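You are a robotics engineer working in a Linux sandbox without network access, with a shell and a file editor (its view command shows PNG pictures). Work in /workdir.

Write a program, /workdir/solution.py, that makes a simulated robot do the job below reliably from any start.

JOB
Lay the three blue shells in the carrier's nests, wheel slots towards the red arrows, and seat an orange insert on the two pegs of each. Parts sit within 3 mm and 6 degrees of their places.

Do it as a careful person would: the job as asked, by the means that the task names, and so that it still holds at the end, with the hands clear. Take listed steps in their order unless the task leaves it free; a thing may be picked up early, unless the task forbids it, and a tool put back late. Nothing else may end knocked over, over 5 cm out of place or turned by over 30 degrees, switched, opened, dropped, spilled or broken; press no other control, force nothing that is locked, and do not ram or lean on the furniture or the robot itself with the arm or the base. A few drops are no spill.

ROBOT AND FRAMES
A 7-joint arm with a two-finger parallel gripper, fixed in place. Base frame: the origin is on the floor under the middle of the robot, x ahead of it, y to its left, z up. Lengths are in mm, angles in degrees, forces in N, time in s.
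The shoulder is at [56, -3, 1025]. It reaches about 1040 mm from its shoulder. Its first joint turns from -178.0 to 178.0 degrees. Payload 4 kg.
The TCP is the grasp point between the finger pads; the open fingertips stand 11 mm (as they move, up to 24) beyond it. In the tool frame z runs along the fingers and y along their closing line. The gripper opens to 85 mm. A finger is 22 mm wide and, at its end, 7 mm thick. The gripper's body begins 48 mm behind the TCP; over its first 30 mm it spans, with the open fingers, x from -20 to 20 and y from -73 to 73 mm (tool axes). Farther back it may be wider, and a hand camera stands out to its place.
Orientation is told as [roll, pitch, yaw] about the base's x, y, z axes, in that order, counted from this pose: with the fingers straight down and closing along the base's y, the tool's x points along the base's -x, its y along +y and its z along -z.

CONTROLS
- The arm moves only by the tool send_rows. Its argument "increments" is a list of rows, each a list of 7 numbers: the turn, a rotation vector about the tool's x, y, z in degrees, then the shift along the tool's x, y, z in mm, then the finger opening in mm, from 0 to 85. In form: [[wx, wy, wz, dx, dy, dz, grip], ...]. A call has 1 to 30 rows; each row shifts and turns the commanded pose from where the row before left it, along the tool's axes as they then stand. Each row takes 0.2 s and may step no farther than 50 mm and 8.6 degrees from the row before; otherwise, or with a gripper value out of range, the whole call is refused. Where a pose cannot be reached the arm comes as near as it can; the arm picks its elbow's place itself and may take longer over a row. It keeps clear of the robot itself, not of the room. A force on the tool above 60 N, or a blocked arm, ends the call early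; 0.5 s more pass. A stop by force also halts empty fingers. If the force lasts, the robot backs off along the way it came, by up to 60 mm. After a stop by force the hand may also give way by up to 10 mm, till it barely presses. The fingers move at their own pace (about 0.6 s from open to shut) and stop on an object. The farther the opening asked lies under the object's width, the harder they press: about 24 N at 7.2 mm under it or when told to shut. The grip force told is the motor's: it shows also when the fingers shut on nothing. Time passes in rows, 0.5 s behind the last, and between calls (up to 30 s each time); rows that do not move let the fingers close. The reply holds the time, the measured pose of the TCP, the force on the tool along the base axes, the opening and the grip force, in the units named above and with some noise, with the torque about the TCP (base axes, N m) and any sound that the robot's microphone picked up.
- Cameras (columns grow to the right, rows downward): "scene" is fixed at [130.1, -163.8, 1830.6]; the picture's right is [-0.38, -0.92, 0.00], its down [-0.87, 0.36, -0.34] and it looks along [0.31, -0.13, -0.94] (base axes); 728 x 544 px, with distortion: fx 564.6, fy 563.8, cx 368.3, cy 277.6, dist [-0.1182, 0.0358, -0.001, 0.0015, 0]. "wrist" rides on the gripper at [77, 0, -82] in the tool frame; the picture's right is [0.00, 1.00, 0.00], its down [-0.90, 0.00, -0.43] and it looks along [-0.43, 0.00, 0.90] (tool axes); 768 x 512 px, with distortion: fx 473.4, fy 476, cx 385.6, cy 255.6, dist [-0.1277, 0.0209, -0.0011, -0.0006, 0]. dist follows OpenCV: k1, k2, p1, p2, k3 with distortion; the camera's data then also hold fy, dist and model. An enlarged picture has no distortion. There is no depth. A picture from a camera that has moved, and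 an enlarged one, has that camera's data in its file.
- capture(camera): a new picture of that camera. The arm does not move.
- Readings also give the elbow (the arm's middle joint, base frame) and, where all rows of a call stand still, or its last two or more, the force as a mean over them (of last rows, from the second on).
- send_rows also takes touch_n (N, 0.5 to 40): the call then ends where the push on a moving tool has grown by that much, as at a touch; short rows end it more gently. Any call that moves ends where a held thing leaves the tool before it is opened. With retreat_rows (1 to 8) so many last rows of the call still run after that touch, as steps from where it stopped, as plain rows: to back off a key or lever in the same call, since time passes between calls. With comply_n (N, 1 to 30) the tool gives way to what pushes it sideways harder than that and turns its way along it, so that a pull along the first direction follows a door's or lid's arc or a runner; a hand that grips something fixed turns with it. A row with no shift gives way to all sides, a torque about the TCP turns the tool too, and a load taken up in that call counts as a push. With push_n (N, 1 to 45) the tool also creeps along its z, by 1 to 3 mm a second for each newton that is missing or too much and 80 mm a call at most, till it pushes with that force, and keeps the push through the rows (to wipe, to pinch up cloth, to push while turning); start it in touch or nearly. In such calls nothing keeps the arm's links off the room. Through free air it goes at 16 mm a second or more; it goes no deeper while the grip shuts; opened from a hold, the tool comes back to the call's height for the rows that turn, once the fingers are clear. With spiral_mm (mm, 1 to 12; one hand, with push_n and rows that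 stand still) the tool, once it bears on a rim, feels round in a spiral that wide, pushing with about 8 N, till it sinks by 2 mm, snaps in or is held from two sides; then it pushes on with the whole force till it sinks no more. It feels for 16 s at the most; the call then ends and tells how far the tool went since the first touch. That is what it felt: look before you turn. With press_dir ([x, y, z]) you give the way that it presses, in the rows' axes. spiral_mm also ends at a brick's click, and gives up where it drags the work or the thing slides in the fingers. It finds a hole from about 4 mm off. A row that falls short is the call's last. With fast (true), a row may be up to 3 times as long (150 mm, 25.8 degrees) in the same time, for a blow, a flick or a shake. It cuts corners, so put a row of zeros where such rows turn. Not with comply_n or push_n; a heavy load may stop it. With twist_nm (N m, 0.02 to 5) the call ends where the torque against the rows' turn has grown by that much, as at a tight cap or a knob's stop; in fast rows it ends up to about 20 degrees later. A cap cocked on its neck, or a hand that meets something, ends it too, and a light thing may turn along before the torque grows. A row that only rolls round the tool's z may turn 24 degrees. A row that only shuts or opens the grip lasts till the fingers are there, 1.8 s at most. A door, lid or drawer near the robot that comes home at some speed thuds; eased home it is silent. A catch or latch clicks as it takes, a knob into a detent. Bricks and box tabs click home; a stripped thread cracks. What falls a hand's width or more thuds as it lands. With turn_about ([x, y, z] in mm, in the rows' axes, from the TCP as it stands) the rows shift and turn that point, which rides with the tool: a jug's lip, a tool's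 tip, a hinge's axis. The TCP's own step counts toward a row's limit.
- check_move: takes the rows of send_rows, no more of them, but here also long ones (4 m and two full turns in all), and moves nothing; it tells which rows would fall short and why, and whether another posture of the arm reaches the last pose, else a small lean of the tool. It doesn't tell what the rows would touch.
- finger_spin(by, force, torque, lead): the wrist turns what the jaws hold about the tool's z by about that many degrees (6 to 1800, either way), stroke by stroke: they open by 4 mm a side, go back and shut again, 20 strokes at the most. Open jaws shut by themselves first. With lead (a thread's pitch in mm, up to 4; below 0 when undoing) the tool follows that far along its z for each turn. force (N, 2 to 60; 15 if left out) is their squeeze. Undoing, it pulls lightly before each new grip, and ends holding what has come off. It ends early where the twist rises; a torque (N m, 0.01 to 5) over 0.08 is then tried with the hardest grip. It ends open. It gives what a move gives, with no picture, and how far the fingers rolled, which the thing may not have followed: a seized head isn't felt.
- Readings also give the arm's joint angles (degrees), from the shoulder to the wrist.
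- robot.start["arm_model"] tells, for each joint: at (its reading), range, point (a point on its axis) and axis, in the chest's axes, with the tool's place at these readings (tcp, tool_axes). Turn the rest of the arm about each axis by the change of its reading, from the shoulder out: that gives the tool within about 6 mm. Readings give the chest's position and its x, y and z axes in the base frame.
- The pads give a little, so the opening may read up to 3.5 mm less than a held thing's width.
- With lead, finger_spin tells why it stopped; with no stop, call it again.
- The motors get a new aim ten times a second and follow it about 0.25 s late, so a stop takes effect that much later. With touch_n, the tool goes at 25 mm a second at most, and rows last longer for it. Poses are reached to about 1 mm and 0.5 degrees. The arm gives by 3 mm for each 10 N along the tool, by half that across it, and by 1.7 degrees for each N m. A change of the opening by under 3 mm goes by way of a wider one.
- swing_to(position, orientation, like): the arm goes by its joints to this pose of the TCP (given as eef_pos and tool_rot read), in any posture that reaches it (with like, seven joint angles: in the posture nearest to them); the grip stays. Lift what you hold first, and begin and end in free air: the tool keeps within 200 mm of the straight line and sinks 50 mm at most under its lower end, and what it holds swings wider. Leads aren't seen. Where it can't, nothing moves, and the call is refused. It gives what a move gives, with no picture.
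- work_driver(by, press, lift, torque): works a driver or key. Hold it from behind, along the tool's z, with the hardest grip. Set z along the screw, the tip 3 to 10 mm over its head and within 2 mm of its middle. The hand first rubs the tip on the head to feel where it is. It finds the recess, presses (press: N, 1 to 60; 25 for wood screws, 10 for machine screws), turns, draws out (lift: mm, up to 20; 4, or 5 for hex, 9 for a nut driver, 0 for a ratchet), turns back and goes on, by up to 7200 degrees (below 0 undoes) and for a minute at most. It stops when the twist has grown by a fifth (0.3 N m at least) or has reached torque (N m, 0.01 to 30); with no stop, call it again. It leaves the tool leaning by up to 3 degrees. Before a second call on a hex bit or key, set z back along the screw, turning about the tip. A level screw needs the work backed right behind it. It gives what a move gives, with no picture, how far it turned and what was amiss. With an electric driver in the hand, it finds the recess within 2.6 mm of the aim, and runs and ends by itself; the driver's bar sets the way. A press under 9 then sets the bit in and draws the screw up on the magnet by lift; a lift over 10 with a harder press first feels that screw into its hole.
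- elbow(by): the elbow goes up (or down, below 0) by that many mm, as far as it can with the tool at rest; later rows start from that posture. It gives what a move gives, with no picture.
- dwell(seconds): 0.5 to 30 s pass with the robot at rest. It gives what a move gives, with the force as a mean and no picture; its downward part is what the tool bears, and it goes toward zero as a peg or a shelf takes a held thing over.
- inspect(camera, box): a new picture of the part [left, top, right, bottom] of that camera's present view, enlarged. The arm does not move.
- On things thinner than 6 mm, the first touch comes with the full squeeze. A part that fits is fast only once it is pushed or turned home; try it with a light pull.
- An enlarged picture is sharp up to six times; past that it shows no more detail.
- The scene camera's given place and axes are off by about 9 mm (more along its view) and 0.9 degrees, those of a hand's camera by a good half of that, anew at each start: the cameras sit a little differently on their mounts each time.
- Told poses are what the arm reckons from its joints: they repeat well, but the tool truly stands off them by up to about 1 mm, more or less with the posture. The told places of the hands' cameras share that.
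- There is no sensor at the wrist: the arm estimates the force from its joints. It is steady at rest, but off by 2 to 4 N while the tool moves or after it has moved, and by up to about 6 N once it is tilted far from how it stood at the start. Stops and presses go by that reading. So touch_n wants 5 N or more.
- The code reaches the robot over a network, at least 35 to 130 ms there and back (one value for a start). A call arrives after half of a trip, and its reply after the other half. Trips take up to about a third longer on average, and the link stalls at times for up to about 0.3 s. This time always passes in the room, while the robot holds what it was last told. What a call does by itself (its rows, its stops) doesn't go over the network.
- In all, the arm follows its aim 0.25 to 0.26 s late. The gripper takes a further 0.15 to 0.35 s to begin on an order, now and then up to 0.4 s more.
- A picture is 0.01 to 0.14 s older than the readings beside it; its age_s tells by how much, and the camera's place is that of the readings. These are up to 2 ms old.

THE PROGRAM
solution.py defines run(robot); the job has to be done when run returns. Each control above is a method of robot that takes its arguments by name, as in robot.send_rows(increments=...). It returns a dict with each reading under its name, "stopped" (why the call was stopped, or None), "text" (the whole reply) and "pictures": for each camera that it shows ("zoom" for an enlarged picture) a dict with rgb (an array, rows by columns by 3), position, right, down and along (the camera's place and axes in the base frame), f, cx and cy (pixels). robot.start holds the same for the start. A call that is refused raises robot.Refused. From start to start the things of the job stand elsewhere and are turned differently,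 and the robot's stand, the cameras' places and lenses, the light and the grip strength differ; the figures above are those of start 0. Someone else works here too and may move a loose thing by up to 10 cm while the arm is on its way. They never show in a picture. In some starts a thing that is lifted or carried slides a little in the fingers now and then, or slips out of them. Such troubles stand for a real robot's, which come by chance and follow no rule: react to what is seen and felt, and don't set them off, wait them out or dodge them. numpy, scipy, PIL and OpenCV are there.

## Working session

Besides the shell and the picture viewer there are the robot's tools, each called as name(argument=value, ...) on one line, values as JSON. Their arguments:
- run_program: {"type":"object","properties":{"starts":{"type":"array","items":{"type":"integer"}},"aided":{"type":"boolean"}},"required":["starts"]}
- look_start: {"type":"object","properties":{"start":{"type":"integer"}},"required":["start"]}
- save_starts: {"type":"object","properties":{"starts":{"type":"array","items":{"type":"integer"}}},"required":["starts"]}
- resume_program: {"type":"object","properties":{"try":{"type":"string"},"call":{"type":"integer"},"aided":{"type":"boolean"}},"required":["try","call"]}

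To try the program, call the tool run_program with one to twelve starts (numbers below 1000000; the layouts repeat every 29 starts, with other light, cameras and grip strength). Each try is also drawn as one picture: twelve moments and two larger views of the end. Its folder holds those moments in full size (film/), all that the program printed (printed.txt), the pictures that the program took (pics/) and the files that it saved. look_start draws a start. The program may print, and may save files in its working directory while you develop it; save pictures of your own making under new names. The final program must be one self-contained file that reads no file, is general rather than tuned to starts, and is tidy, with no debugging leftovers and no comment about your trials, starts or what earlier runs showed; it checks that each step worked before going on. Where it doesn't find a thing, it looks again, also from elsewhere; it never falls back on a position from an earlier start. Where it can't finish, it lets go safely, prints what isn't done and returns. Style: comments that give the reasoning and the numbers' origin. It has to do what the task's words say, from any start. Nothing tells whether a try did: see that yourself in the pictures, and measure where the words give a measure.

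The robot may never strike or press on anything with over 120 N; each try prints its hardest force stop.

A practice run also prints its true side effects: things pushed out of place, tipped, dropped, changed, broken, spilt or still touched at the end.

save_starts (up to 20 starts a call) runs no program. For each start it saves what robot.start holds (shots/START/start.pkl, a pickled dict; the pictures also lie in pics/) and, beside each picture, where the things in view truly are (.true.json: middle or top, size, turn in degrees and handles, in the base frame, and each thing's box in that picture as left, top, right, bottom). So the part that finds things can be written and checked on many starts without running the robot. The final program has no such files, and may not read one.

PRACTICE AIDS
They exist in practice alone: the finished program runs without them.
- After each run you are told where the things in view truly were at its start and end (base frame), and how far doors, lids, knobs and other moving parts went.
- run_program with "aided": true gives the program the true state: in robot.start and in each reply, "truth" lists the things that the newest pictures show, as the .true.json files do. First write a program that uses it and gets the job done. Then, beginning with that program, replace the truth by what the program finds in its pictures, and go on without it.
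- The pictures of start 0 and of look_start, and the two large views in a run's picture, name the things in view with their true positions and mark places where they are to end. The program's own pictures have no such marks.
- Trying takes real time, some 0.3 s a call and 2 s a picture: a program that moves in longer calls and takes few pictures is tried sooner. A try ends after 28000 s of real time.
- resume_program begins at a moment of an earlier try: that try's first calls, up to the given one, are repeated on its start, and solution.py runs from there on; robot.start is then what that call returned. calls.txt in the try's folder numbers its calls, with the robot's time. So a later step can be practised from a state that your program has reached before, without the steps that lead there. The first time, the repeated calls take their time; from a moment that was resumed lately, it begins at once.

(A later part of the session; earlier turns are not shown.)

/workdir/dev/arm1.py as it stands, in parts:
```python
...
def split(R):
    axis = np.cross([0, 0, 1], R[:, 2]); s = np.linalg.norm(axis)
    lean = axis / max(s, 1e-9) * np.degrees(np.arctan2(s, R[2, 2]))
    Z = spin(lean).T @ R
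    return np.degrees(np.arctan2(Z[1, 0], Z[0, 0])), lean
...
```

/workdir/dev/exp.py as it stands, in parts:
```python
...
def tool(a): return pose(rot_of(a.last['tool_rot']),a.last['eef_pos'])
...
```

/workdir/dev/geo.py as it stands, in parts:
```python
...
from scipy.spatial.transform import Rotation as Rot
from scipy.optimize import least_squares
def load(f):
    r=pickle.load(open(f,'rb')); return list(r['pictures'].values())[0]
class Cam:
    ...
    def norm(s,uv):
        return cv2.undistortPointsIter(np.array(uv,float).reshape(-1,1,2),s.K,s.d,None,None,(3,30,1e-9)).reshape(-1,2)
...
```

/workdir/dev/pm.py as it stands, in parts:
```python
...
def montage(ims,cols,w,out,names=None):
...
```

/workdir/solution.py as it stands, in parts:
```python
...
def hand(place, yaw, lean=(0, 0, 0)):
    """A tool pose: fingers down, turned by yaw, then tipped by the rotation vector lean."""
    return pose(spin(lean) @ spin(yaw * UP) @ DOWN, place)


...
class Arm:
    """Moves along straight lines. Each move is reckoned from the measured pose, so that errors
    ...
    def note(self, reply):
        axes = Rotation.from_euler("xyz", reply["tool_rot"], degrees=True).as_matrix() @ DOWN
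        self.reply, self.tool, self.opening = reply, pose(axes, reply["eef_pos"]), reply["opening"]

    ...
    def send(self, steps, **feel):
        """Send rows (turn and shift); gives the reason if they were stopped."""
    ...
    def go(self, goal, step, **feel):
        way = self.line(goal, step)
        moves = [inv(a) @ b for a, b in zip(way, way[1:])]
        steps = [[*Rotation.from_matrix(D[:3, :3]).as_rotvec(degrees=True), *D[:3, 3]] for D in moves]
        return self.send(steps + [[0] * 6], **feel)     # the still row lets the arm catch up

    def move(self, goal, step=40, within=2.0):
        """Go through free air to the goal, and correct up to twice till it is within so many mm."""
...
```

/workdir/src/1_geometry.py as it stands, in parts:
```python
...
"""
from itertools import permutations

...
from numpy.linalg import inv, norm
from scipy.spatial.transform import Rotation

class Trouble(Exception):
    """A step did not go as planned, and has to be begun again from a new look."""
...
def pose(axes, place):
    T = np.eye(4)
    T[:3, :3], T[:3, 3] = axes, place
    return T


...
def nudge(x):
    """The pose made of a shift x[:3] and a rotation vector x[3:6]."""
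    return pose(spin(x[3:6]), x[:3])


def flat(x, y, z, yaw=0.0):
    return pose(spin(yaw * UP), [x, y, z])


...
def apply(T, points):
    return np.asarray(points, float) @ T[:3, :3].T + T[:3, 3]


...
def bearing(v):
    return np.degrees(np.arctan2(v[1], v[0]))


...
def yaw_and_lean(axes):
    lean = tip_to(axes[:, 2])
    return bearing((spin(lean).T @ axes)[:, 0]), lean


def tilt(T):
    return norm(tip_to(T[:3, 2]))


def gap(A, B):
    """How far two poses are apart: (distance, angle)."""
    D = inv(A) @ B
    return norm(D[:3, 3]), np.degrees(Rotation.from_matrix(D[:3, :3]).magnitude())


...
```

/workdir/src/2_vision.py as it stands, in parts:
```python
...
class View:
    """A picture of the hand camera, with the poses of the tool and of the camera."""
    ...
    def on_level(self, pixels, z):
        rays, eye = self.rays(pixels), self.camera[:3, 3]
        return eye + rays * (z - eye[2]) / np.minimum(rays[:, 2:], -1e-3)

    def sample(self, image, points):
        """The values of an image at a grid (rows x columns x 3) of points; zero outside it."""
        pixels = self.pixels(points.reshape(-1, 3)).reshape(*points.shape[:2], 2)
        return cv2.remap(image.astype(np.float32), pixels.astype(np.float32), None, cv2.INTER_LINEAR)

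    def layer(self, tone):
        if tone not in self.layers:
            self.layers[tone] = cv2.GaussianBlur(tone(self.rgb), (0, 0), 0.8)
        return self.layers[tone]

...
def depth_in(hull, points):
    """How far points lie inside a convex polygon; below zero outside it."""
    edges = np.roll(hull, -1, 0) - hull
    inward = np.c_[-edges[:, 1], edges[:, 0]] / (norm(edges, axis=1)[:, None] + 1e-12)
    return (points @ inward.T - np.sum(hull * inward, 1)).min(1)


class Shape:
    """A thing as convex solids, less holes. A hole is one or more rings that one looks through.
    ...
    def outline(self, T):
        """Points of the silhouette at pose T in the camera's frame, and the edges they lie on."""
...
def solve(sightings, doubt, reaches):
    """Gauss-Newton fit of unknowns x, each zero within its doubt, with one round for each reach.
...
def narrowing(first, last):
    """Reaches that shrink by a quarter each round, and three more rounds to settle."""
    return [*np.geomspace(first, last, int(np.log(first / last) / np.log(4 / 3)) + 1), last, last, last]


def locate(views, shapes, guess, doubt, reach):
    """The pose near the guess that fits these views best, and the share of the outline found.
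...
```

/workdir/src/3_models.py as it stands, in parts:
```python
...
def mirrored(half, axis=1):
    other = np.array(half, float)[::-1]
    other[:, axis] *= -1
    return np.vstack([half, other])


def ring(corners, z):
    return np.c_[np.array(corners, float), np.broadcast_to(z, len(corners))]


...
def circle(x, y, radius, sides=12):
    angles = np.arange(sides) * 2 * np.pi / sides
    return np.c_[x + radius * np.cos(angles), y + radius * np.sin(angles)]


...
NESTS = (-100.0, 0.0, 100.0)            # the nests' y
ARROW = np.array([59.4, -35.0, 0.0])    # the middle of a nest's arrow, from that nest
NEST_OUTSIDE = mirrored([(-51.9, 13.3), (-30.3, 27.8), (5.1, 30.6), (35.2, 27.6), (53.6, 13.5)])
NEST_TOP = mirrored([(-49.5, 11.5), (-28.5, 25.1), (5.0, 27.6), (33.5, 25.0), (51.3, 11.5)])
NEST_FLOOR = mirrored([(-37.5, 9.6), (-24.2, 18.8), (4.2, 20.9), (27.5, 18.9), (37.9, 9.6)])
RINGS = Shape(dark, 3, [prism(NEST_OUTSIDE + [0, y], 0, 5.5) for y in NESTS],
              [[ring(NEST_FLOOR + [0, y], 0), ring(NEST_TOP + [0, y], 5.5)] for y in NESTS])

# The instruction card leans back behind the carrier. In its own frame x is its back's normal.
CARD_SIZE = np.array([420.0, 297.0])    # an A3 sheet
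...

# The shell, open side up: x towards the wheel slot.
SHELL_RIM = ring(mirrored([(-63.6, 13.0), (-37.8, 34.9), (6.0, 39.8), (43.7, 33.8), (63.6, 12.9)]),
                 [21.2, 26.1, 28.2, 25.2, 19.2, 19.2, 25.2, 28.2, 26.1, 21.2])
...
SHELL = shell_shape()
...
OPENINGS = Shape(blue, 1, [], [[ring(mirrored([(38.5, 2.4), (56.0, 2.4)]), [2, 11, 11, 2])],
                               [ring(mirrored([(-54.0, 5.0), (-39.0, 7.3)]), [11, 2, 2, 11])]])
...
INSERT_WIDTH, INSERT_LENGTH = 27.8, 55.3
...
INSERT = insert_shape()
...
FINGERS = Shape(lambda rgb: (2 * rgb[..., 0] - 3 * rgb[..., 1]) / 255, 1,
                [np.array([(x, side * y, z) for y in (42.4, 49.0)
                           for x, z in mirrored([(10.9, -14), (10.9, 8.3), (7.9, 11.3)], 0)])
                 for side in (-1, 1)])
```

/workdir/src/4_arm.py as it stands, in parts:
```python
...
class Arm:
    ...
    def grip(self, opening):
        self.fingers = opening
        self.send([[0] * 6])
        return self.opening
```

View /tmp/a.png

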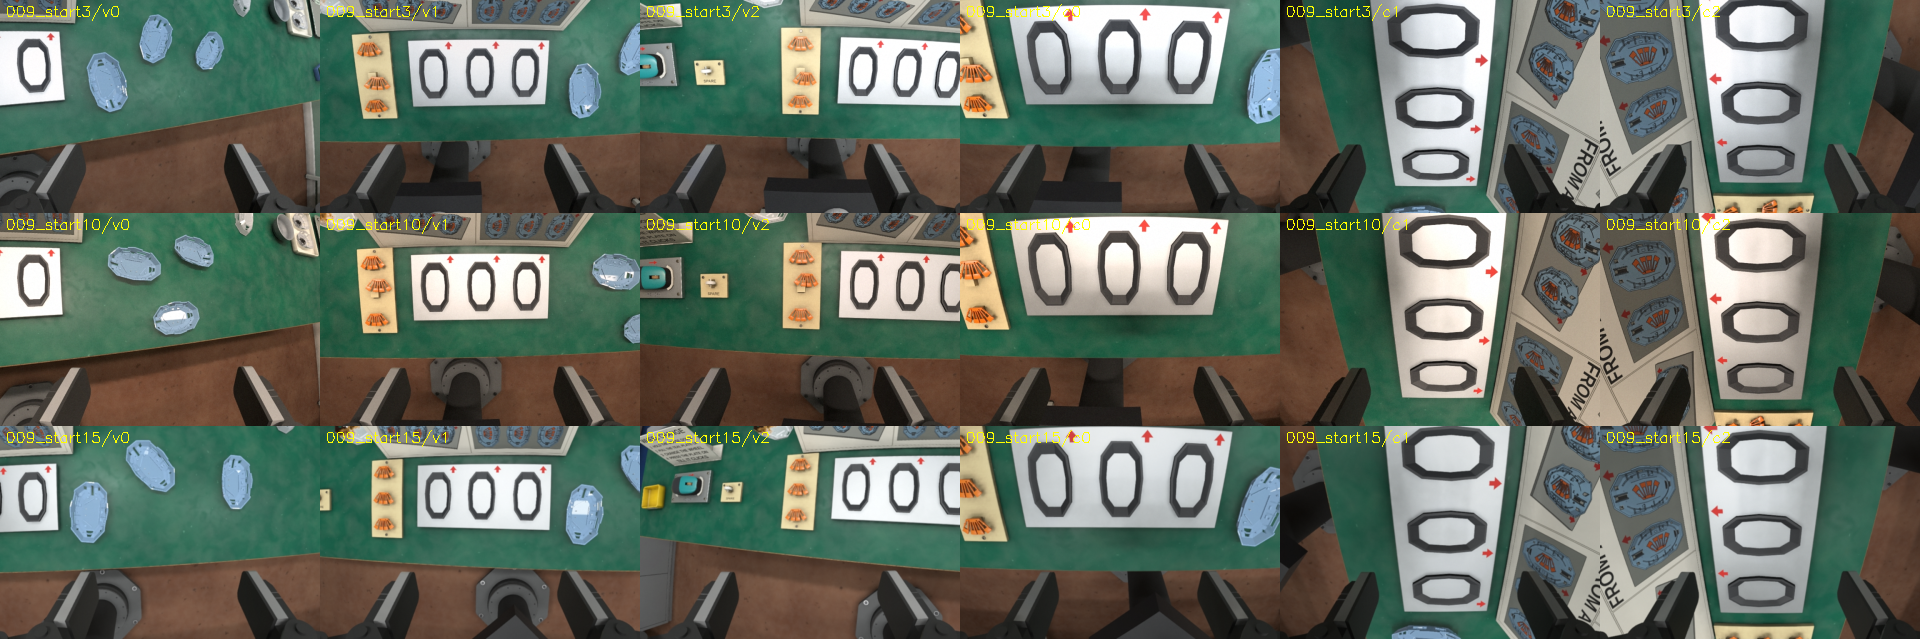

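View /tmp/b.png

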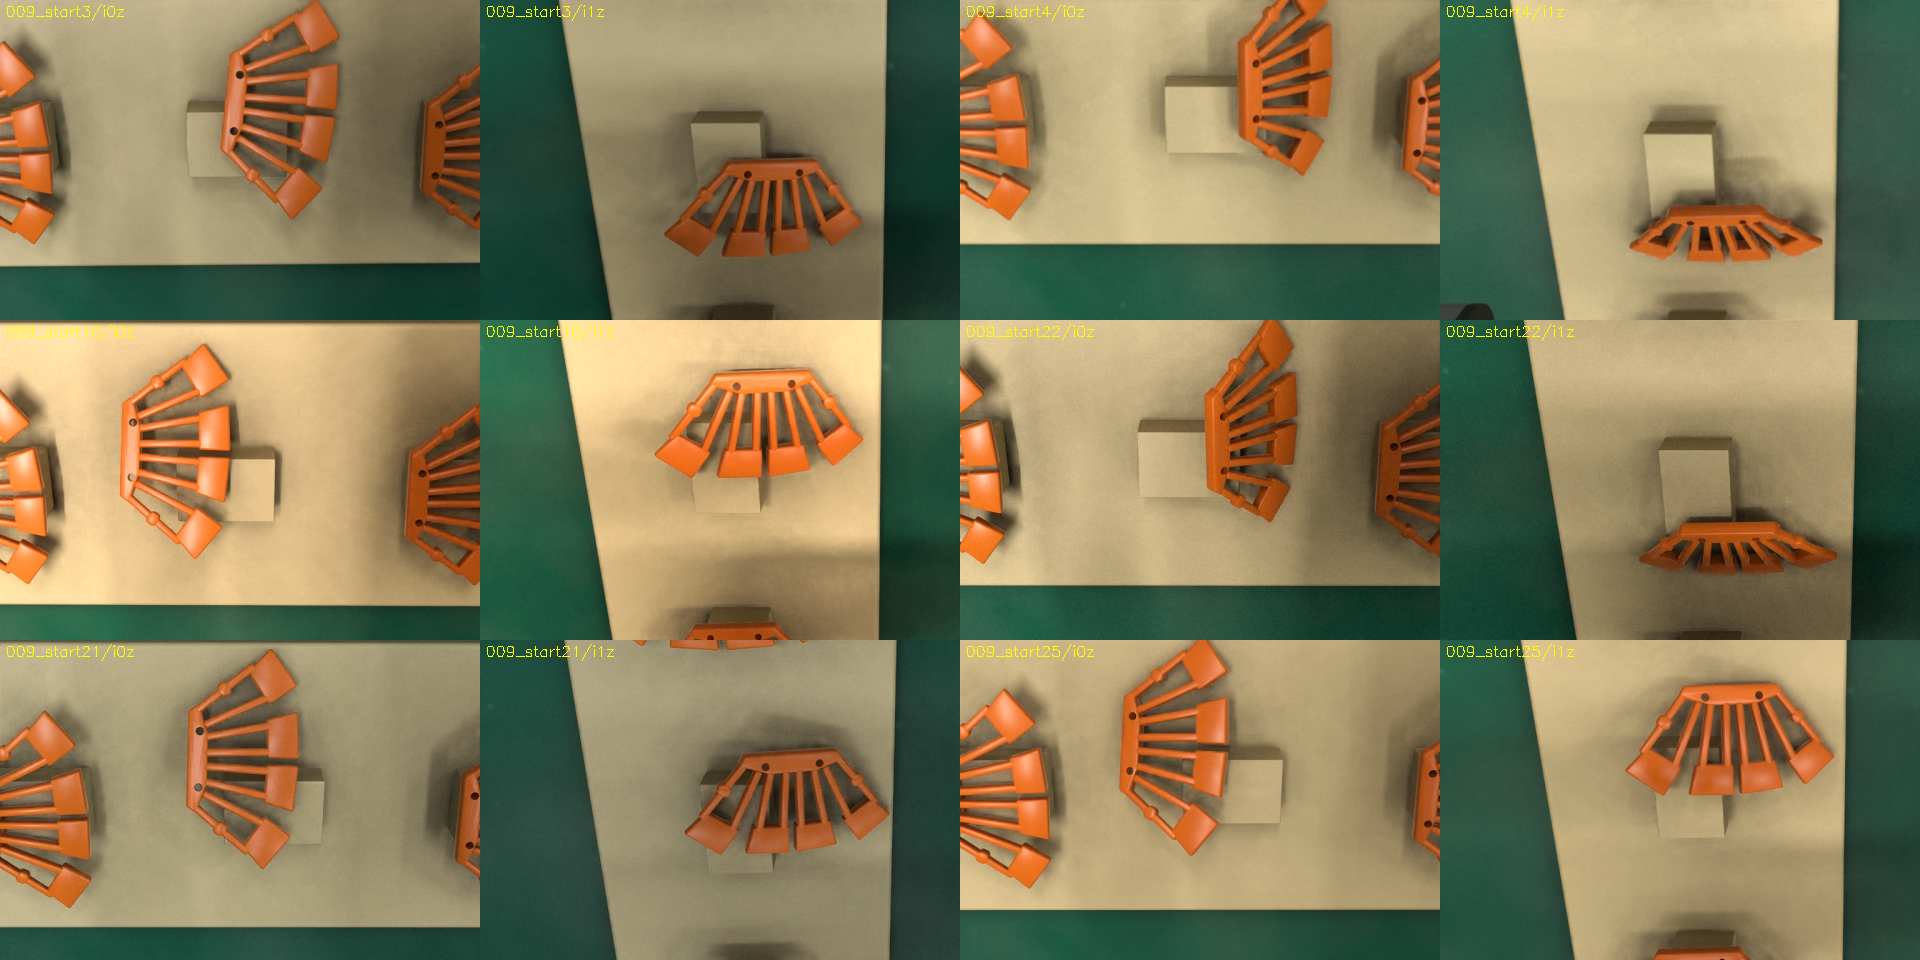

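```bash
cd /workdir; python3 - <<'E'
import re
p='src/3_models.py'; s=open(p).read()
a=s.index('# The instruction card'); b=s.index('# The shell, open')
s=s[:a]+'''# The instruction card, an A3 sheet that leans back behind the carrier: origin in the middle of
# its foot, x away from the robot. It is the one tall thing near the work.
CARD_HALF_WIDTH, CARD_HEIGHT, CARD_SLOPE = 210.0, 283.0, 0.319
CARD = Shape(lambda rgb: rgb[..., 0] / 255, 4,
             [np.array([(CARD_SLOPE * z, y, z) for y, z in
                        mirrored([(CARD_HALF_WIDTH, 0), (CARD_HALF_WIDTH, CARD_HEIGHT)], 0)])])

'''+s[b:]
open(p,'w').write(s)
p='src/1_geometry.py'; s=open(p).read()
s=s.replace("from scipy.spatial.transform","from scipy.optimize import least_squares\nfrom scipy.spatial.transform")
s=s.replace('''def gap(A, B):''','''def yaw_of(T):
    return yaw_and_lean(T[:3, :3])[0]


def levelled(T):
    return flat(*T[:3, 3], yaw_of(T))


def gap(A, B):''')
open(p,'w').write(s)
E
cat > src/5_find.py <<'E'
# ------------------------------------------------------------------------------------ finding things

# The hand camera's told place on the tool. It truly sits some mm off, which is measured first.
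TOLD_MOUNT = pose(np.array([[0, 1, 0], [-0.9028, 0, -0.43], [-0.43, 0, 0.9028]]).T, [77, 0, -82])
HALF_TURN = flat(0, 0, 0, 180)
FOUND = 0.55        # share of an outline on edges: about 0.9 on the thing itself, under 0.4 elsewhere


def square(centre, half, step):
    """A level grid of points around the centre."""
    x, y = np.meshgrid(*2 * [np.arange(-half, half + step, step)])
    return centre + np.dstack([x, y, 0 * x])


def spot_carrier(view):
    """The carrier's rough pose, or None. Any two red marks are tried as its outer arrows; their
    spacing gives its height, and the right pair puts dark rings where the nests should be."""
    _, _, stats, centres = cv2.connectedComponentsWithStats(view.mask(is_arrow))
    marks = centres[1:][(stats[1:, cv2.CC_STAT_AREA] > 20) & (stats[1:, cv2.CC_STAT_AREA] < 1000)]
    if len(marks) < 2:
        return None
    eye = view.camera[:3, 3]
    probes = np.array([np.vstack([ring(corners + [0, y], z) for y in NESTS]) for corners, z in
                       (((NEST_TOP + NEST_FLOOR) / 2, 3), (0.7 * NEST_FLOOR, 0), (1.2 * NEST_OUTSIDE, 0))])
    brightness, best, best_score = view.rgb.mean(2), None, 0.75
    for right, left in permutations(view.on_level(marks, eye[2] - 1) - eye, 2):
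        drop = (NESTS[2] - NESTS[0]) / norm(left - right)
        if not 150 < drop < 700:        # printed carriers are smaller, and so seem much farther off
            continue
        T = flat(*(eye + drop * (left + right) / 2), bearing(left - right) - 90) @ flat(*-ARROW)
        wall, floor, plate = view.sample(brightness, apply(T, probes))
        score = np.mean(wall < 0.7 * np.minimum(floor, plate))
        if score > best_score:
            best, best_score = T, score
    return best


def calibrate(views, carrier):
    """The camera's true mount and the carrier's pose, from views of the carrier from several sides.
    The fingers, which are in every picture, tie the camera to the very place where they grip."""
    fingers = copy(views[0])
    fingers.layers = {FINGERS.tone: np.min([view.layer(FINGERS.tone) for view in views], 0)}

    def seen_by(tool, thing):
        return lambda x: inv(tool @ TOLD_MOUNT @ nudge(x[:6])) @ thing(x)

    sightings = [(view, RINGS, seen_by(view.tool, lambda x: carrier @ flat(*x[6:]))) for view in views]
    sightings.append((fingers, FINGERS, seen_by(np.eye(4), lambda x: np.eye(4))))
    x, hits = solve(sightings, [5, 5, 5, 0.6, 0.6, 0.6, 15, 15, 15, 2], narrowing(16, 0.7))
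    if min(hits[:-1]) < FOUND or hits[-1] < 0.4:    # a third of the fingers' outline is no real edge
        raise Trouble("the carrier and the fingers do not fit the pictures")
    return TOLD_MOUNT @ nudge(x[:6]), carrier @ flat(*x[6:])


def without_card(view, test, card):
    """A colour mask with the card left out, since shells and inserts are printed on it."""
    corners = apply(card, CARD.corners)
    border = np.vstack([np.linspace(a, b, 12) for a, b in zip(corners, np.roll(corners, -1, 0))])
    return cv2.fillPoly(view.mask(test), [view.pixels(border).round().astype(np.int32)], 0)


def spot_shells(view, card, bench):
    """Rough poses of the shells in view, either way round: the places where, seen from above,
    blue fills a shell's rim and stops outside it."""
    step = 3
    middle = view.on_level([view.centre], bench + 20)[0]
    grid = square(middle, 480, step)
    plan = view.sample(cv2.morphologyEx(without_card(view, is_shell, card), cv2.MORPH_CLOSE,
                                        np.ones((7, 7))), grid)
    yaws, scores = np.arange(0, 180, 10), []
    for yaw in yaws:
        depth = depth_in(apply(flat(0, 0, 0, yaw), SHELL_RIM[::-1])[:, :2],
                         square(0, 81, step)[..., :2].reshape(-1, 2)).reshape(55, 55)
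        inside, around = depth > 0, (depth < -6) & (depth > -16)
        scores.append(cv2.filter2D(plan, -1, inside / inside.sum() - 0.6 * around / around.sum()))
    best, shells = np.max(scores, 0), []
    while best.max() > 0.55:
        peak = np.unravel_index(best.argmax(), best.shape)
        shells.append(flat(*grid[peak][:2], bench, yaws[np.argmax(scores, 0)[peak]]))
        best[norm(grid - grid[peak], axis=2) < 60] = 0
    return shells


def fit_shell(view, guess):
    """A shell's pose from a rough one that may be the wrong way round, or None."""
    fits = []
    for start in (guess, guess @ HALF_TURN):
        rough, _ = locate([view], [SHELL], start, [10, 10, 0.3, 0.2, 0.2, 10], 14)
        shell, rim = locate([view], [SHELL], rough, [10, 10, 10, 5, 5, 5], 6)
        _, openings = locate([view], [OPENINGS], shell, [0.3, 0.3, 0, 0, 0, 0], 1.5)
        fits.append((rim + openings / 2, rim, shell))
    _, rim, shell = max(fits, key=lambda fit: fit[0])
    return shell if rim > FOUND else None


def orange_patches(view, mask, z):
    """The outlines of the patches that have about an insert's size, with their places at height z."""
    mask = cv2.morphologyEx(mask, cv2.MORPH_CLOSE, np.ones((3, 3)))
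    patches = []
    for contour in cv2.findContours(mask, cv2.RETR_EXTERNAL, cv2.CHAIN_APPROX_NONE)[0]:
        if len(contour) > 40:
            pixels = cv2.convexHull(contour)[:, 0].astype(float)
            centre, sides, _ = cv2.minAreaRect(view.on_level(pixels, z)[:, :2].astype(np.float32))
            if 0.6 * INSERT_LENGTH < max(sides) < 1.3 * INSERT_LENGTH and min(sides) > 8:
                patches.append((pixels, np.array([*centre, z])))
    return patches


def fit_insert(views, place):
    """The pose of the insert near this place, however it is tilted, or None. Its convex outline
    is fitted first, from all headings; the fine outline then starts from the best of those."""
    directions = circle(0, 0, 1, 24).T
    extents = []
    for view in views:
        patches = orange_patches(view, view.mask(is_insert), place[2])
        patches = [(norm(centre - place), pixels) for pixels, centre in patches if norm(centre - place) < 25]
        if not patches:
            return None
        extents.append((min(patches, key=lambda patch: patch[0])[1] @ directions).max(0))

    def misses(x, start):
        corners = apply(start @ nudge(x), INSERT.corners)
        return np.concatenate([(view.pixels(corners) @ directions).max(0) - extent
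                               for view, extent in zip(views, extents)])

    starts = [flat(*place, yaw) for yaw in range(0, 360, 45)]
    fits = [(least_squares(misses, np.zeros(6), args=[start], max_nfev=25), start) for start in starts]
    best, start = min(fits, key=lambda fit: fit[0].cost + 1e6 * (tilt(fit[1] @ nudge(fit[0].x)) > 80))
    insert, hits = locate(views, [INSERT], start @ nudge(best.x), [3, 3, 3, 10, 10, 5], 2)
    return insert if hits > FOUND else None


E
rm src/5_job.py; sed -i 's/^from itertools import permutations/from copy import copy\nfrom itertools import permutations/' src/1_geometry.py
cat src/[1-5]*.py > dev/lib.py
cat > dev/o1.py <<'E'
import sys; sys.path.insert(0,'dev')
import lib,pickle,time; from lib import *; from pm import montage
np.set_printoptions(suppress=True,precision=2,linewidth=200)
def show(T): return None if T is None else np.r_[T[:3,3],yaw_of(T),tilt(T)].round(1).tolist()
def draw(v,items):
    im=np.ascontiguousarray(v.rgb[:,:,::-1].astype(np.uint8))
    for sh,T in items:
        if T is None: continue
        P,_=sh.outline(inv(v.camera)@T)
        for p in v.pixels(apply(T,P)): cv2.circle(im,tuple(int(round(c*16)) for c in np.clip(p,-1e4,1e4)),14,(255,0,255),-1,cv2.LINE_AA,4)
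    return im
if __name__=='__main__':
  real=lib.solve; ims=[]
  def spy(*a):
    x,h=real(*a); spy.h=np.round(h,2); spy.x=x; return x,h
  lib.solve=spy
  for s in (3,4,10,13,15,21,22,25):
    def V(n,m=TOLD_MOUNT): return View(*pickle.load(open(f'runs/009_start{s}/{n}.pkl','rb')),m)
    t=time.time(); C=spot_carrier(V('v1'))
    M,C=calibrate([V(n) for n in ('v1','c0','c1','c2')],C); print(s,'cal',spy.x[:6],spy.h,show(C))
    card,h=locate([V('v1',M),V('v0',M),V('v2',M)],[CARD],C@flat(94.5,25,-12),[15,25,0,0,0,4],25); print('  card',show(inv(C)@card),h)
    v=V('v0',M); out=[]
    for g in spot_shells(v,card,C[2,3]-12): S=fit_shell(v,g); print('  shell',show(g),show(S)); out.append((SHELL,S))
    v2=V('v2',M); P=[p for _,p in orange_patches(v2,without_card(v2,is_insert,card),C[2,3]+5)]; print('  ins',np.round(P).tolist())
    p=min(P,key=lambda p:norm(p-apply(C,[-5,235,5])))
    for ns in (('i0z','i1z'),('i1z','i2z'),('v2','i0z')):
        I=fit_insert([V(n,M) for n in ns],p); print('  I',show(I),spy.h)
    ims+=[draw(V('v1',M),[(CARD,card),(RINGS,C),(FINGERS,V('v1').tool)]),draw(V('i1z',M),[(INSERT,I)])]
    print('  t',time.time()-t)
  montage(ims,4,480,'/tmp/a.png')
E
python3 dev/o1.py
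```

```text
3 cal [ 3.71 -0.52  2.76 -0.25  0.11  0.35] [0.83 1.   1.   0.99 0.58] [504.7, -124.6, 771.4, -0.1, 0.0]
  card [95.4, 24.7, -12.0, 0.1, 0.0] 0.5193162028645556
  shell [543.4, -669.4, 759.4, 140.0, 0.0] [541.2, -657.6, 769.3, 138.7, 1.3]
  shell [465.4, -366.4, 759.4, 10.0, 0.0] [463.6, -365.0, 767.7, -170.0, 1.1]
  shell [570.4, -498.4, 759.4, 160.0, 0.0] [564.1, -491.0, 769.5, -24.8, 1.0]
  ins [[294.0, 198.0, 776.0], [437.0, 110.0, 776.0], [489.0, 101.0, 776.0], [562.0, 111.0, 776.0]]
  I [488.9, 100.0, 779.1, -97.2, 21.4] [0.99 0.22]
  I [488.7, 99.7, 776.4, -96.6, 20.8] [0.77 0.71]
  I [488.8, 100.2, 778.6, -96.4, 21.2] [0.58 0.99]
  t 2.1972110271453857
4 cal [ 6.99  5.51 -0.14 -0.45  0.12 -0.06] [1.   1.   1.   1.   0.59] [454.8, -75.1, 770.7, 0.2, 0.0]
  card [94.1, 25.5, -12.0, -0.1, 0.0] 0.3471147943523634
  shell [544.7, -601.1, 758.7, 110.0, 0.0] [539.1, -588.2, 774.1, 106.2, 0.4]
  shell [364.7, -586.1, 758.7, 130.0, 0.0] [367.4, -578.6, 769.3, 136.0, 1.8]
  shell [478.7, -418.1, 758.7, 10.0, 0.0] [476.2, -413.8, 769.4, -173.8, 1.6]
  ins [[133.0, 321.0, 776.0], [114.0, 285.0, 776.0], [127.0, 645.0, 776.0], [174.0, 294.0, 776.0], [160.0, 596.0, 776.0], [199.0, -179.0, 776.0], [202.0, 554.0, 776.0], [231.0, 345.0, 776.0], [261.0, -256.0, 776.0], [256.0, -113.0, 776.0], [267.0, 604.0, 776.0], [277.0, 452.0, 776.0], [271.0, 573.0, 776.0], [387.0, 160.0, 776.0], [433.0, 150.0, 776.0], [512.0, 161.0, 776.0]]
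  I None [0.17 0.27]
  I [433.4, 149.7, 775.6, -87.8, 32.6] [0.76 0.95]
  I None [0.2  0.24]
  t 2.114208221435547
10 cal [ 1.07 -4.62  6.91  0.08 -0.62  0.64] [0.99 1.   1.   0.99 0.59] [554.3, -75.1, 770.3, -0.0, 0.0]
  card [91.9, 10.7, -12.0, -0.0, 0.0] 0.6569646361205914
  shell [637.5, -570.9, 758.3, 80.0, 0.0] [633.3, -561.8, 765.7, -104.5, 0.8]
  shell [592.5, -393.9, 758.3, 80.0, 0.0] [587.8, -389.6, 765.1, 82.4, 1.6]
  shell [457.5, -489.9, 758.3, 100.0, 0.0] [458.0, -482.6, 767.9, 96.6, 0.3]
  ins [[487.0, 160.0, 775.0], [562.0, 149.0, 775.0], [612.0, 160.0, 775.0]]
  I [562.1, 148.7, 776.8, -92.5, 19.9] [0.95 0.97]
  I [561.9, 148.8, 775.9, -92.3, 19.4] [0.89 0.94]
  I [561.9, 148.4, 777.6, -92.2, 20.0] [0.59 0.97]
  t 2.1095223426818848
13 cal [-1.47 -2.55  7.27  0.47 -0.06 -0.05] [1.   1.   1.   1.   0.56] [409.2, -374.2, 771.1, -44.8, 0.0]
  card [95.7, 24.1, -12.0, 0.0, 0.0] 0.6174669367329918
  shell [88.0, -757.4, 759.1, 130.0, 0.0] [89.5, -751.4, 765.4, -45.5, 1.1]
  shell [154.0, -652.4, 759.1, 130.0, 0.0] [154.7, -646.7, 767.2, -45.9, 1.3]
  shell [256.0, -538.4, 759.1, 120.0, 0.0] [254.0, -535.3, 767.0, -55.8, 0.4]
  ins [[215.0, -258.0, 776.0], [209.0, -300.0, 776.0], [528.0, -162.0, 776.0], [555.0, -204.0, 776.0], [616.0, -249.0, 776.0]]
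  I [554.3, -204.9, 778.5, -140.3, 19.7] [0.98 0.48]
  I [554.0, -204.7, 776.2, -139.8, 18.3] [0.92 0.57]
  I [554.4, -204.3, 777.1, -137.9, 20.5] [0.6  0.97]
  t 2.1624562740325928
15 cal [-4.83 -0.09  2.86  0.34  0.1   0.05] [0.87 1.   1.   1.   0.57] [304.0, 480.8, 771.2, 45.2, 0.0]
  card [96.7, 25.2, -12.0, 0.0, 0.0] 0.39387915855805766
  shell [434.6, 297.8, 759.2, 40.0, 0.0] [436.1, 296.6, 768.5, 39.3, 2.1]
  shell [722.6, 105.8, 759.2, 40.0, 0.0] [715.6, 109.7, 769.4, 43.4, 1.4]
  shell [602.6, 270.8, 759.2, 80.0, 0.0] [597.9, 271.2, 769.1, 85.5, 1.9]
  ins [[-88.0, 425.0, 776.0], [90.0, 601.0, 776.0], [134.0, 646.0, 776.0], [178.0, 690.0, 776.0]]
  I [134.4, 643.0, 779.4, -47.9, 1.1] [0.94 0.45]
  I [134.6, 643.3, 777.2, -48.1, 1.7] [0.68 0.9 ]
  I [134.3, 643.1, 779.1, -47.9, 0.8] [0.51 0.96]
  t 2.132863998413086
21 cal [ -3.97   0.77 -11.12  -0.5    0.35  -0.03] [1.   1.   1.   1.   0.56] [553.8, -125.6, 769.4, -0.4, 0.0]
  card [95.0, 24.8, -12.0, 0.0, 0.0] 0.618809682433933
  shell [505.7, -355.4, 757.4, 170.0, 0.0] [501.5, -353.3, 766.2, -8.3, 0.7]
  shell [631.7, -499.4, 757.4, 90.0, 0.0] [624.9, -494.9, 764.8, -94.2, 1.2]
  shell [484.7, -556.4, 757.4, 80.0, 0.0] [482.7, -547.2, 767.7, 84.0, 0.9]
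  ins [[487.0, 109.0, 774.0], [558.0, 95.0, 774.0], [612.0, 109.0, 774.0]]
  I [556.8, 94.9, 774.1, -92.4, 17.1] [0.83 0.84]
  I [557.2, 94.7, 774.0, -92.5, 16.8] [0.83 0.84]
  I [556.5, 94.2, 776.0, -92.0, 16.8] [0.38 0.99]
  t 2.202112913131714
22 cal [ 3.45 -4.41  2.94 -0.4   0.26  0.09] [0.97 0.99 1.   0.99 0.55] [504.4, -74.1, 770.9, -0.0, 0.0]
  card [95.2, 25.0, -12.0, 0.1, 0.0] 0.5863453815261045
  shell [537.3, -629.6, 758.9, 80.0, 0.0] [534.3, -618.9, 767.9, -102.3, 1.5]
  shell [522.3, -425.6, 758.9, 170.0, 0.0] [518.1, -420.6, 766.8, -5.8, 0.5]
  shell [471.3, -299.6, 758.9, 170.0, 0.0] [469.6, -299.5, 766.0, -10.2, 0.2]
  ins [[175.0, -272.0, 776.0], [437.0, 161.0, 776.0], [484.0, 151.0, 776.0], [561.0, 161.0, 776.0]]
  I [483.8, 151.4, 776.3, -87.8, 37.1] [0.98 0.69]
  I [484.0, 151.2, 776.3, -87.9, 37.3] [0.8  0.97]
  I [483.9, 151.2, 776.9, -87.8, 37.3] [0.61 0.98]
  t 2.076354742050171
25 cal [-3.46  1.31  9.29 -0.28 -0.17  0.19] [1.   1.   1.   1.   0.57] [504.9, -124.5, 771.1, 0.1, 0.0]
  card [95.0, 24.9, -12.0, 0.0, 0.0] 0.5864197530864198
  shell [483.0, -667.8, 759.1, 60.0, 0.0] [479.3, -659.2, 767.2, 62.0, 0.8]
  shell [579.0, -412.8, 759.1, 10.0, 0.0] [575.2, -410.1, 766.4, -170.9, 1.2]
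  shell [417.0, -469.8, 759.1, 20.0, 0.0] [417.6, -464.4, 766.9, -158.2, 0.9]
  ins [[217.0, -306.0, 776.0], [273.0, 117.0, 776.0], [438.0, 110.0, 776.0], [515.0, 98.0, 776.0], [562.0, 111.0, 776.0]]
  I [514.6, 98.0, 776.9, -90.1, 27.0] [0.64 0.98]
  I [514.4, 98.1, 775.8, -90.2, 27.1] [0.95 0.94]
  I [514.3, 98.3, 776.8, -90.0, 27.8] [0.75 0.98]
  t 1.9919333457946777
```

```bash
cd /workdir; cat > dev/o2.py <<'E'
import sys; sys.path.insert(0,'dev')
from o1 import *
def lin(c): return (c/255)**2.2
tones={'ratio':blue,'diff':lambda c:(c[...,2]-c[...,1])/255,'lindiff':lambda c:lin(c[...,2])-lin(c[...,1]),'mix':lambda c:(2*c[...,2]-c[...,1]-c[...,0])/255,'mix2':lambda c:(1.3*c[...,2]-c[...,1]-.3*c[...,0])/255}
D=[]
for s in (3,4,10,13,15,21,22,25):
    def V(n,m=TOLD_MOUNT): return View(*pickle.load(open(f'runs/009_start{s}/{n}.pkl','rb')),m)
    C=spot_carrier(V('v1')); M,C=calibrate([V(n) for n in ('v1','c0','c1','c2')],C)
    v=V('v0',M); D+=[(v,g,C[2,3]-12) for g in spot_shells(v,C@flat(94.5,25,-12),C[2,3]-12)]
M0=TOLD_MOUNT@nudge([-4.93,-3.13,6.15,0.48,0.15,-0.43]); 
from geo import load
def old(f):
    w=load(f); R=np.array([w['right'],w['down'],w['along']]).T; U,_,Vt=np.linalg.svd(R); N=TOLD_MOUNT.copy(); N[:3,3]=[76.9,0,-81.4]
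    return View(w,pose(U@Vt,w['position'])@inv(N),N@inv(TOLD_MOUNT)@M0)
import glob; print(sorted(f.split('/')[-1] for f in glob.glob('runs/006_start0/*.pkl')))
for k,t in tones.items():
    SHELL.tone=OPENINGS.tone=t; z=[]
    for v,g,b in D:
        S=fit_shell(v,g); z.append((S[2,3]-b,tilt(S)) if S is not None else (np.nan,np.nan))
    print(k,np.nanmean(z,0),np.nanstd(z,0),np.isnan(z).sum())
    for f,g in [('005_start0/s01',(452,-297,760,-7)),('005_start0/s01z',(452,-297,760,-7)),('005_start0/s06',(452,-297,760,-7)),('005_start0/s06z',(452,-297,760,-7)),('006_start0/s3',(505,-175,772,0)),('006_start0/p0',(505,-175,772,0)),('006_start0/j4',(505,-175,772,0))]:
        S,h=locate([old(f'runs/{f}.pkl')],[SHELL],flat(*g),[5,5,5,5,5,5],5); print('    ',f,show(S),round(h,2))
E
python3 dev/o2.py
```

```text
['i0.pkl', 'i1.pkl', 'i2.pkl', 'i3.pkl', 'i4.pkl', 'j0.pkl', 'j1.pkl', 'j2.pkl', 'j3.pkl', 'j4.pkl', 'p0.pkl', 'p1.pkl', 'p2.pkl', 's0.pkl', 's1.pkl', 's2.pkl', 's3.pkl']
ratio [8.94 1.08] [1.86 0.5 ] 0
     005_start0/s01 [450.4, -297.1, 760.6, -6.9, 0.2] 1.0
     005_start0/s01z [450.9, -297.0, 760.3, -6.9, 0.1] 0.98
     005_start0/s06 [452.1, -297.6, 760.7, -6.9, 0.1] 0.99
     005_start0/s06z [451.9, -297.5, 760.2, -6.9, 0.1] 0.98
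     006_start0/s3 [505.4, -176.3, 771.8, 0.1, 1.0] 0.95
     006_start0/p0 [505.0, -175.0, 772.0, 0.0, 0.0] 0.0
     006_start0/j4 [504.1, -175.8, 771.4, 0.0, 0.2] 0.68
diff [5.07 0.58] [1.56 0.35] 0
     005_start0/s01 [451.1, -297.1, 760.0, -7.0, 0.2] 0.97
     005_start0/s01z [451.3, -297.0, 760.0, -6.9, 0.1] 0.97
     005_start0/s06 [451.8, -297.4, 759.9, -6.9, 0.2] 0.97
     005_start0/s06z [451.7, -297.5, 759.8, -6.9, 0.3] 0.96
     006_start0/s3 [505.2, -176.3, 771.8, 0.1, 0.6] 0.98
     006_start0/p0 [505.0, -175.0, 772.0, 0.0, 0.0] 0.0
     006_start0/j4 [504.1, -175.8, 771.3, 0.0, 0.2] 0.72
lindiff [1.87 0.43] [1.12 0.29] 0
     005_start0/s01 [452.0, -297.1, 759.4, -7.1, 0.2] 0.94
     005_start0/s01z [451.7, -297.0, 759.7, -7.0, 0.2] 0.89
     005_start0/s06 [451.5, -297.3, 759.1, -6.9, 0.4] 0.93
     005_start0/s06z [451.6, -297.4, 759.4, -6.9, 0.4] 0.91
     006_start0/s3 [505.1, -176.3, 771.8, 0.1, 0.4] 0.98
     006_start0/p0 [505.0, -175.0, 772.0, 0.0, 0.0] 0.0
     006_start0/j4 [504.1, -175.8, 771.2, 0.0, 0.2] 0.71
mix [4.89 0.59] [1.51 0.36] 0
     005_start0/s01 [451.2, -297.1, 760.0, -7.0, 0.2] 0.95
     005_start0/s01z [451.3, -297.0, 760.0, -7.0, 0.2] 0.92
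     005_start0/s06 [451.8, -297.4, 759.9, -6.9, 0.2] 0.94
     005_start0/s06z [451.7, -297.5, 759.8, -6.9, 0.3] 0.92
     006_start0/s3 [505.3, -176.3, 771.7, 0.1, 0.7] 0.98
     006_start0/p0 [505.0, -175.0, 772.0, 0.0, 0.0] 0.0
     006_start0/j4 [504.1, -175.8, 771.3, 0.0, 0.2] 0.72
mix2 [5.01 0.57] [1.51 0.34] 0
     005_start0/s01 [451.2, -297.1, 760.0, -7.0, 0.2] 0.97
     005_start0/s01z [451.3, -297.0, 760.0, -6.9, 0.1] 0.96
     005_start0/s06 [451.8, -297.4, 759.9, -6.9, 0.2] 0.94
     005_start0/s06z [451.7, -297.5, 759.8, -6.9, 0.3] 0.93
     006_start0/s3 [505.3, -176.3, 771.8, 0.1, 0.7] 0.98
     006_start0/p0 [505.0, -175.0, 772.0, 0.0, 0.0] 0.0
     006_start0/j4 [504.1, -175.8, 771.3, 0.0, 0.2] 0.72
```

View /tmp/a.png

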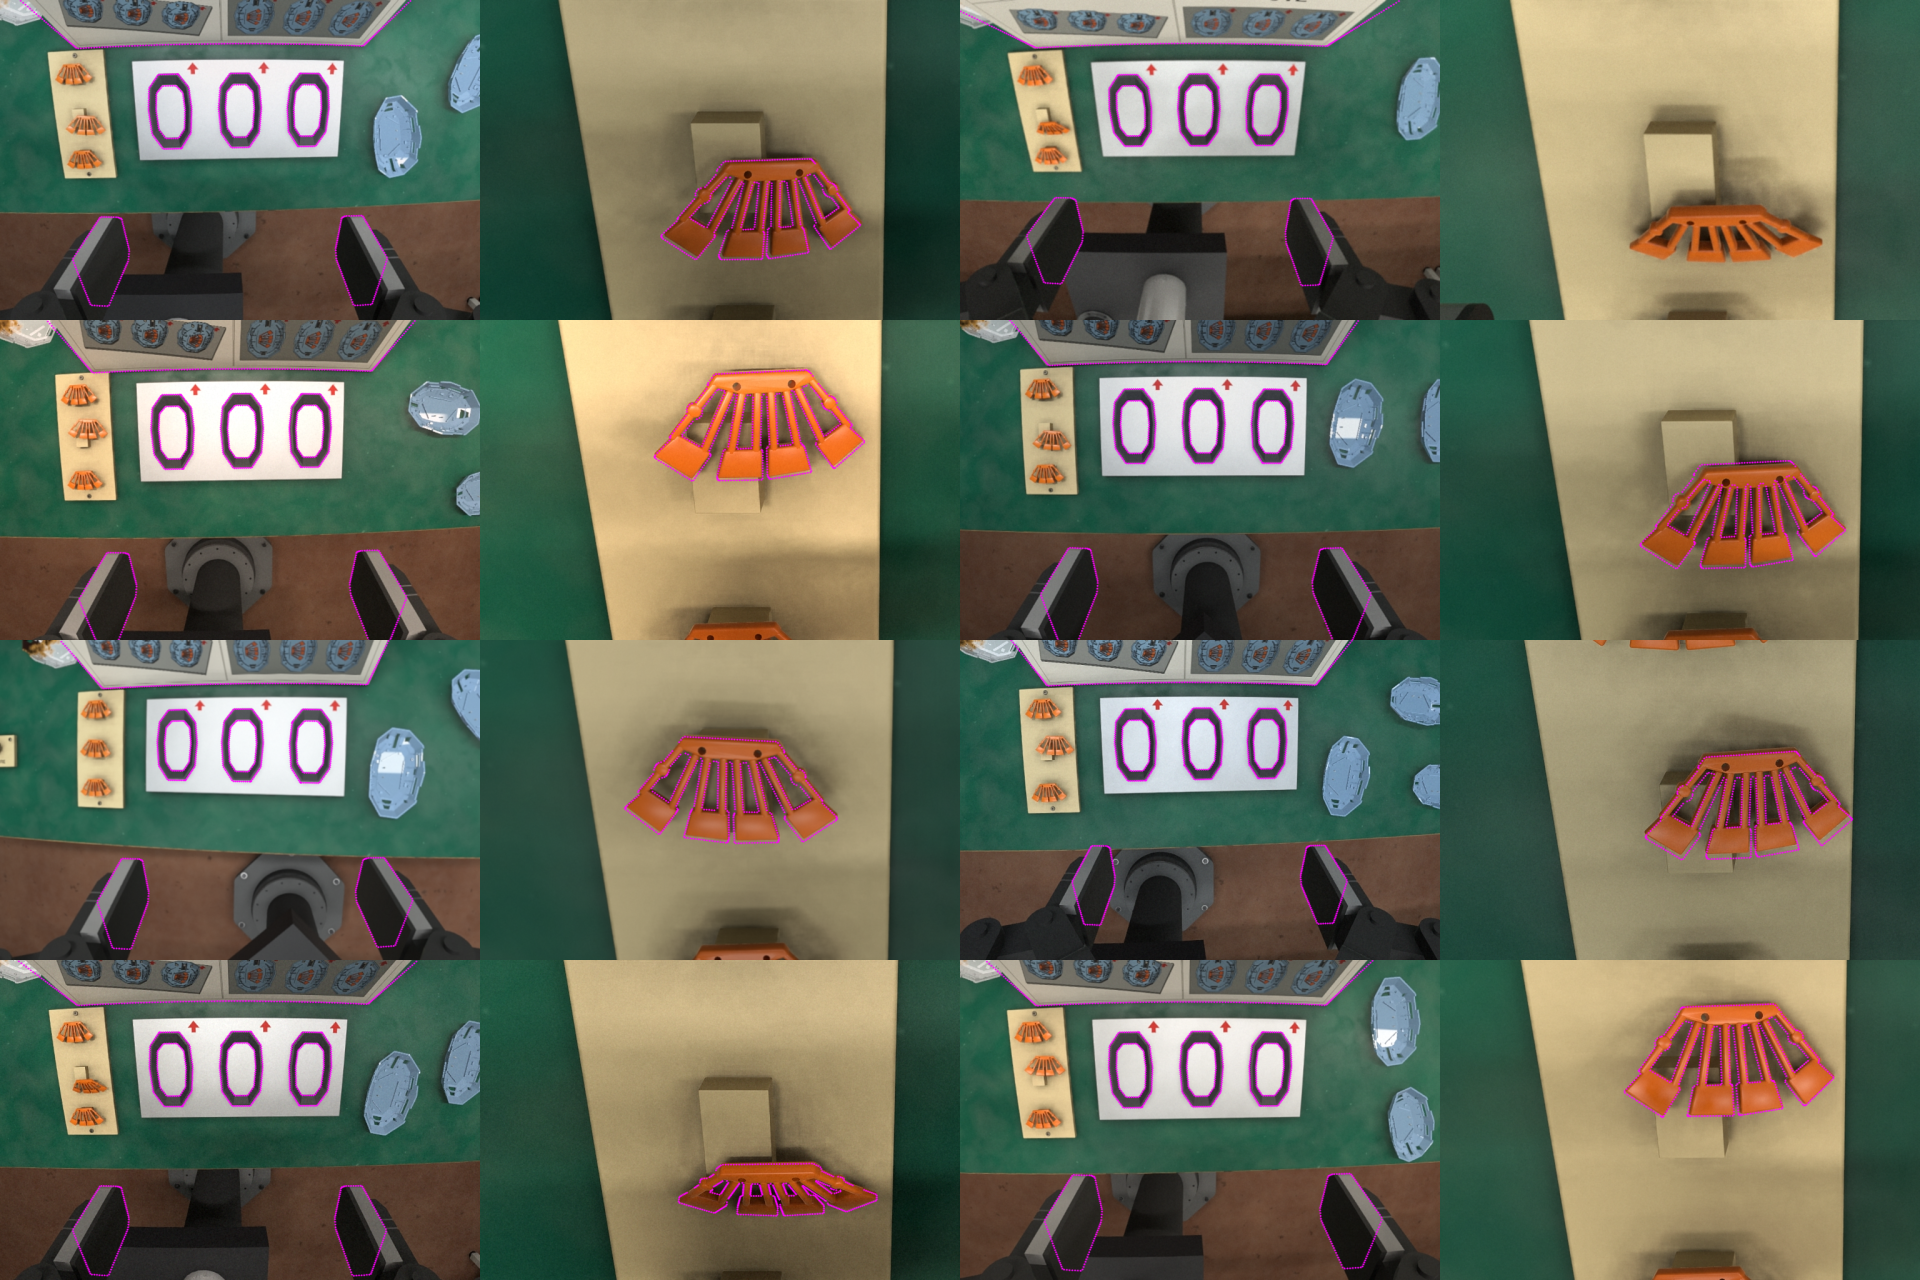

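```bash
cd /workdir; cat > dev/o3.py <<'E'
import sys,glob; sys.path.insert(0,'dev')
from o1 import *
for s in (3,4,10,13,15,21,22,25):
    E=[]
    for f in sorted(glob.glob(f'runs/009_start{s}/*.pkl')):
        w,T=pickle.load(open(f,'rb')); R=np.array([w['right'],w['down'],w['along']]).T; U,_,Vt=np.linalg.svd(R)
        D=inv(T)@pose(U@Vt,w['position'])@inv(TOLD_MOUNT); E.append(np.r_[(inv(T)@np.r_[w['position'],1])[:3],Rotation.from_matrix(D[:3,:3]).as_rotvec(degrees=True)])
    print(s,np.mean(E,0),np.std(E,0))
print(np.round(E,2))
E
python3 dev/o3.py
```

```text
3 [ 76.85   0.24 -81.36   0.03  -0.    -0.03] [0.34 0.22 0.16 0.03 0.04 0.03]
4 [ 77.08  -0.25 -81.32   0.02  -0.02   0.05] [0.35 0.25 0.15 0.03 0.05 0.05]
10 [ 76.78  -0.06 -81.33   0.    -0.     0.02] [0.33 0.27 0.22 0.04 0.04 0.03]
13 [ 76.67  -0.13 -81.53  -0.     0.01   0.04] [0.19 0.41 0.2  0.04 0.06 0.04]
15 [ 76.73  -0.23 -81.49   0.01   0.02   0.02] [0.27 0.42 0.13 0.05 0.04 0.04]
21 [ 75.87  -0.27 -79.19  -0.05  -0.05   0.08] [0.29 0.24 0.27 0.07 0.06 0.02]
22 [ 77.19   0.21 -81.41  -0.01  -0.01  -0.01] [0.21 0.23 0.18 0.06 0.05 0.04]
25 [ 76.9   -0.19 -81.4   -0.01   0.02   0.04] [0.24 0.2  0.14 0.05 0.05 0.05]
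[[ 76.83  -0.16 -81.17  -0.07   0.04   0.09]
 [ 77.1   -0.24 -81.4   -0.     0.08  -0.02]
 [ 76.86   0.07 -81.63  -0.06   0.02   0.09]
 [ 76.44   0.01 -81.47   0.08   0.03  -0.01]
 [ 76.79  -0.16 -81.33   0.06  -0.01   0.05]
 [ 76.89  -0.16 -81.33   0.07  -0.04   0.05]
 [ 76.74  -0.53 -81.27  -0.03   0.05  -0.03]
 [ 76.74  -0.53 -81.27  -0.03   0.05  -0.02]
 [ 77.35   0.02 -81.37  -0.08  -0.08   0.08]
 [ 77.35   0.12 -81.37  -0.07  -0.07   0.1 ]
 [ 77.03  -0.34 -81.42  -0.04   0.07   0.05]
 [ 76.77  -0.25 -81.67  -0.     0.06   0.08]
 [ 76.84  -0.28 -81.53   0.02   0.06  -0.02]]
```

```bash
cd /workdir; cat > dev/t2.py <<'E'
def run(robot):
    np.set_printoptions(suppress=True,precision=2,linewidth=200)
    a=Arm(robot); a.move(hand([480,-300,950],180))
    def rd(w,G): D=inv(G)@a.tool; print('  ',w,D[:3,3],Rotation.from_matrix(D[:3,:3]).as_rotvec(degrees=True))
    def pic(G):
        w=robot.capture(camera='wrist')['pictures']['wrist']; R=np.array([w['right'],w['down'],w['along']]).T; U,_,Vt=np.linalg.svd(R); M=TOLD_MOUNT.copy(); M[:3,3]=[76.9,0,-81.4]
        D=inv(G)@pose(U@Vt,w['position'])@inv(M); print('   pic ',D[:3,3],Rotation.from_matrix(D[:3,:3]).as_rotvec(degrees=True))
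    for p,step in (([480,-75,850],40),([505,-75,810],10),([505,-75,803],2)):
        G=hand(p,180); print(p); a.go(G,step); rd('move',G); pic(G); a.send([[0]*6]); rd('still',G); a.note(robot.dwell(seconds=1)); rd('dwell',G); pic(G)
        for k in range(3): a.go(G,step); rd('corr',G); pic(G)
E
cat src/[1-5]*.py dev/t2.py > solution.py
```

```text
(no output)
```

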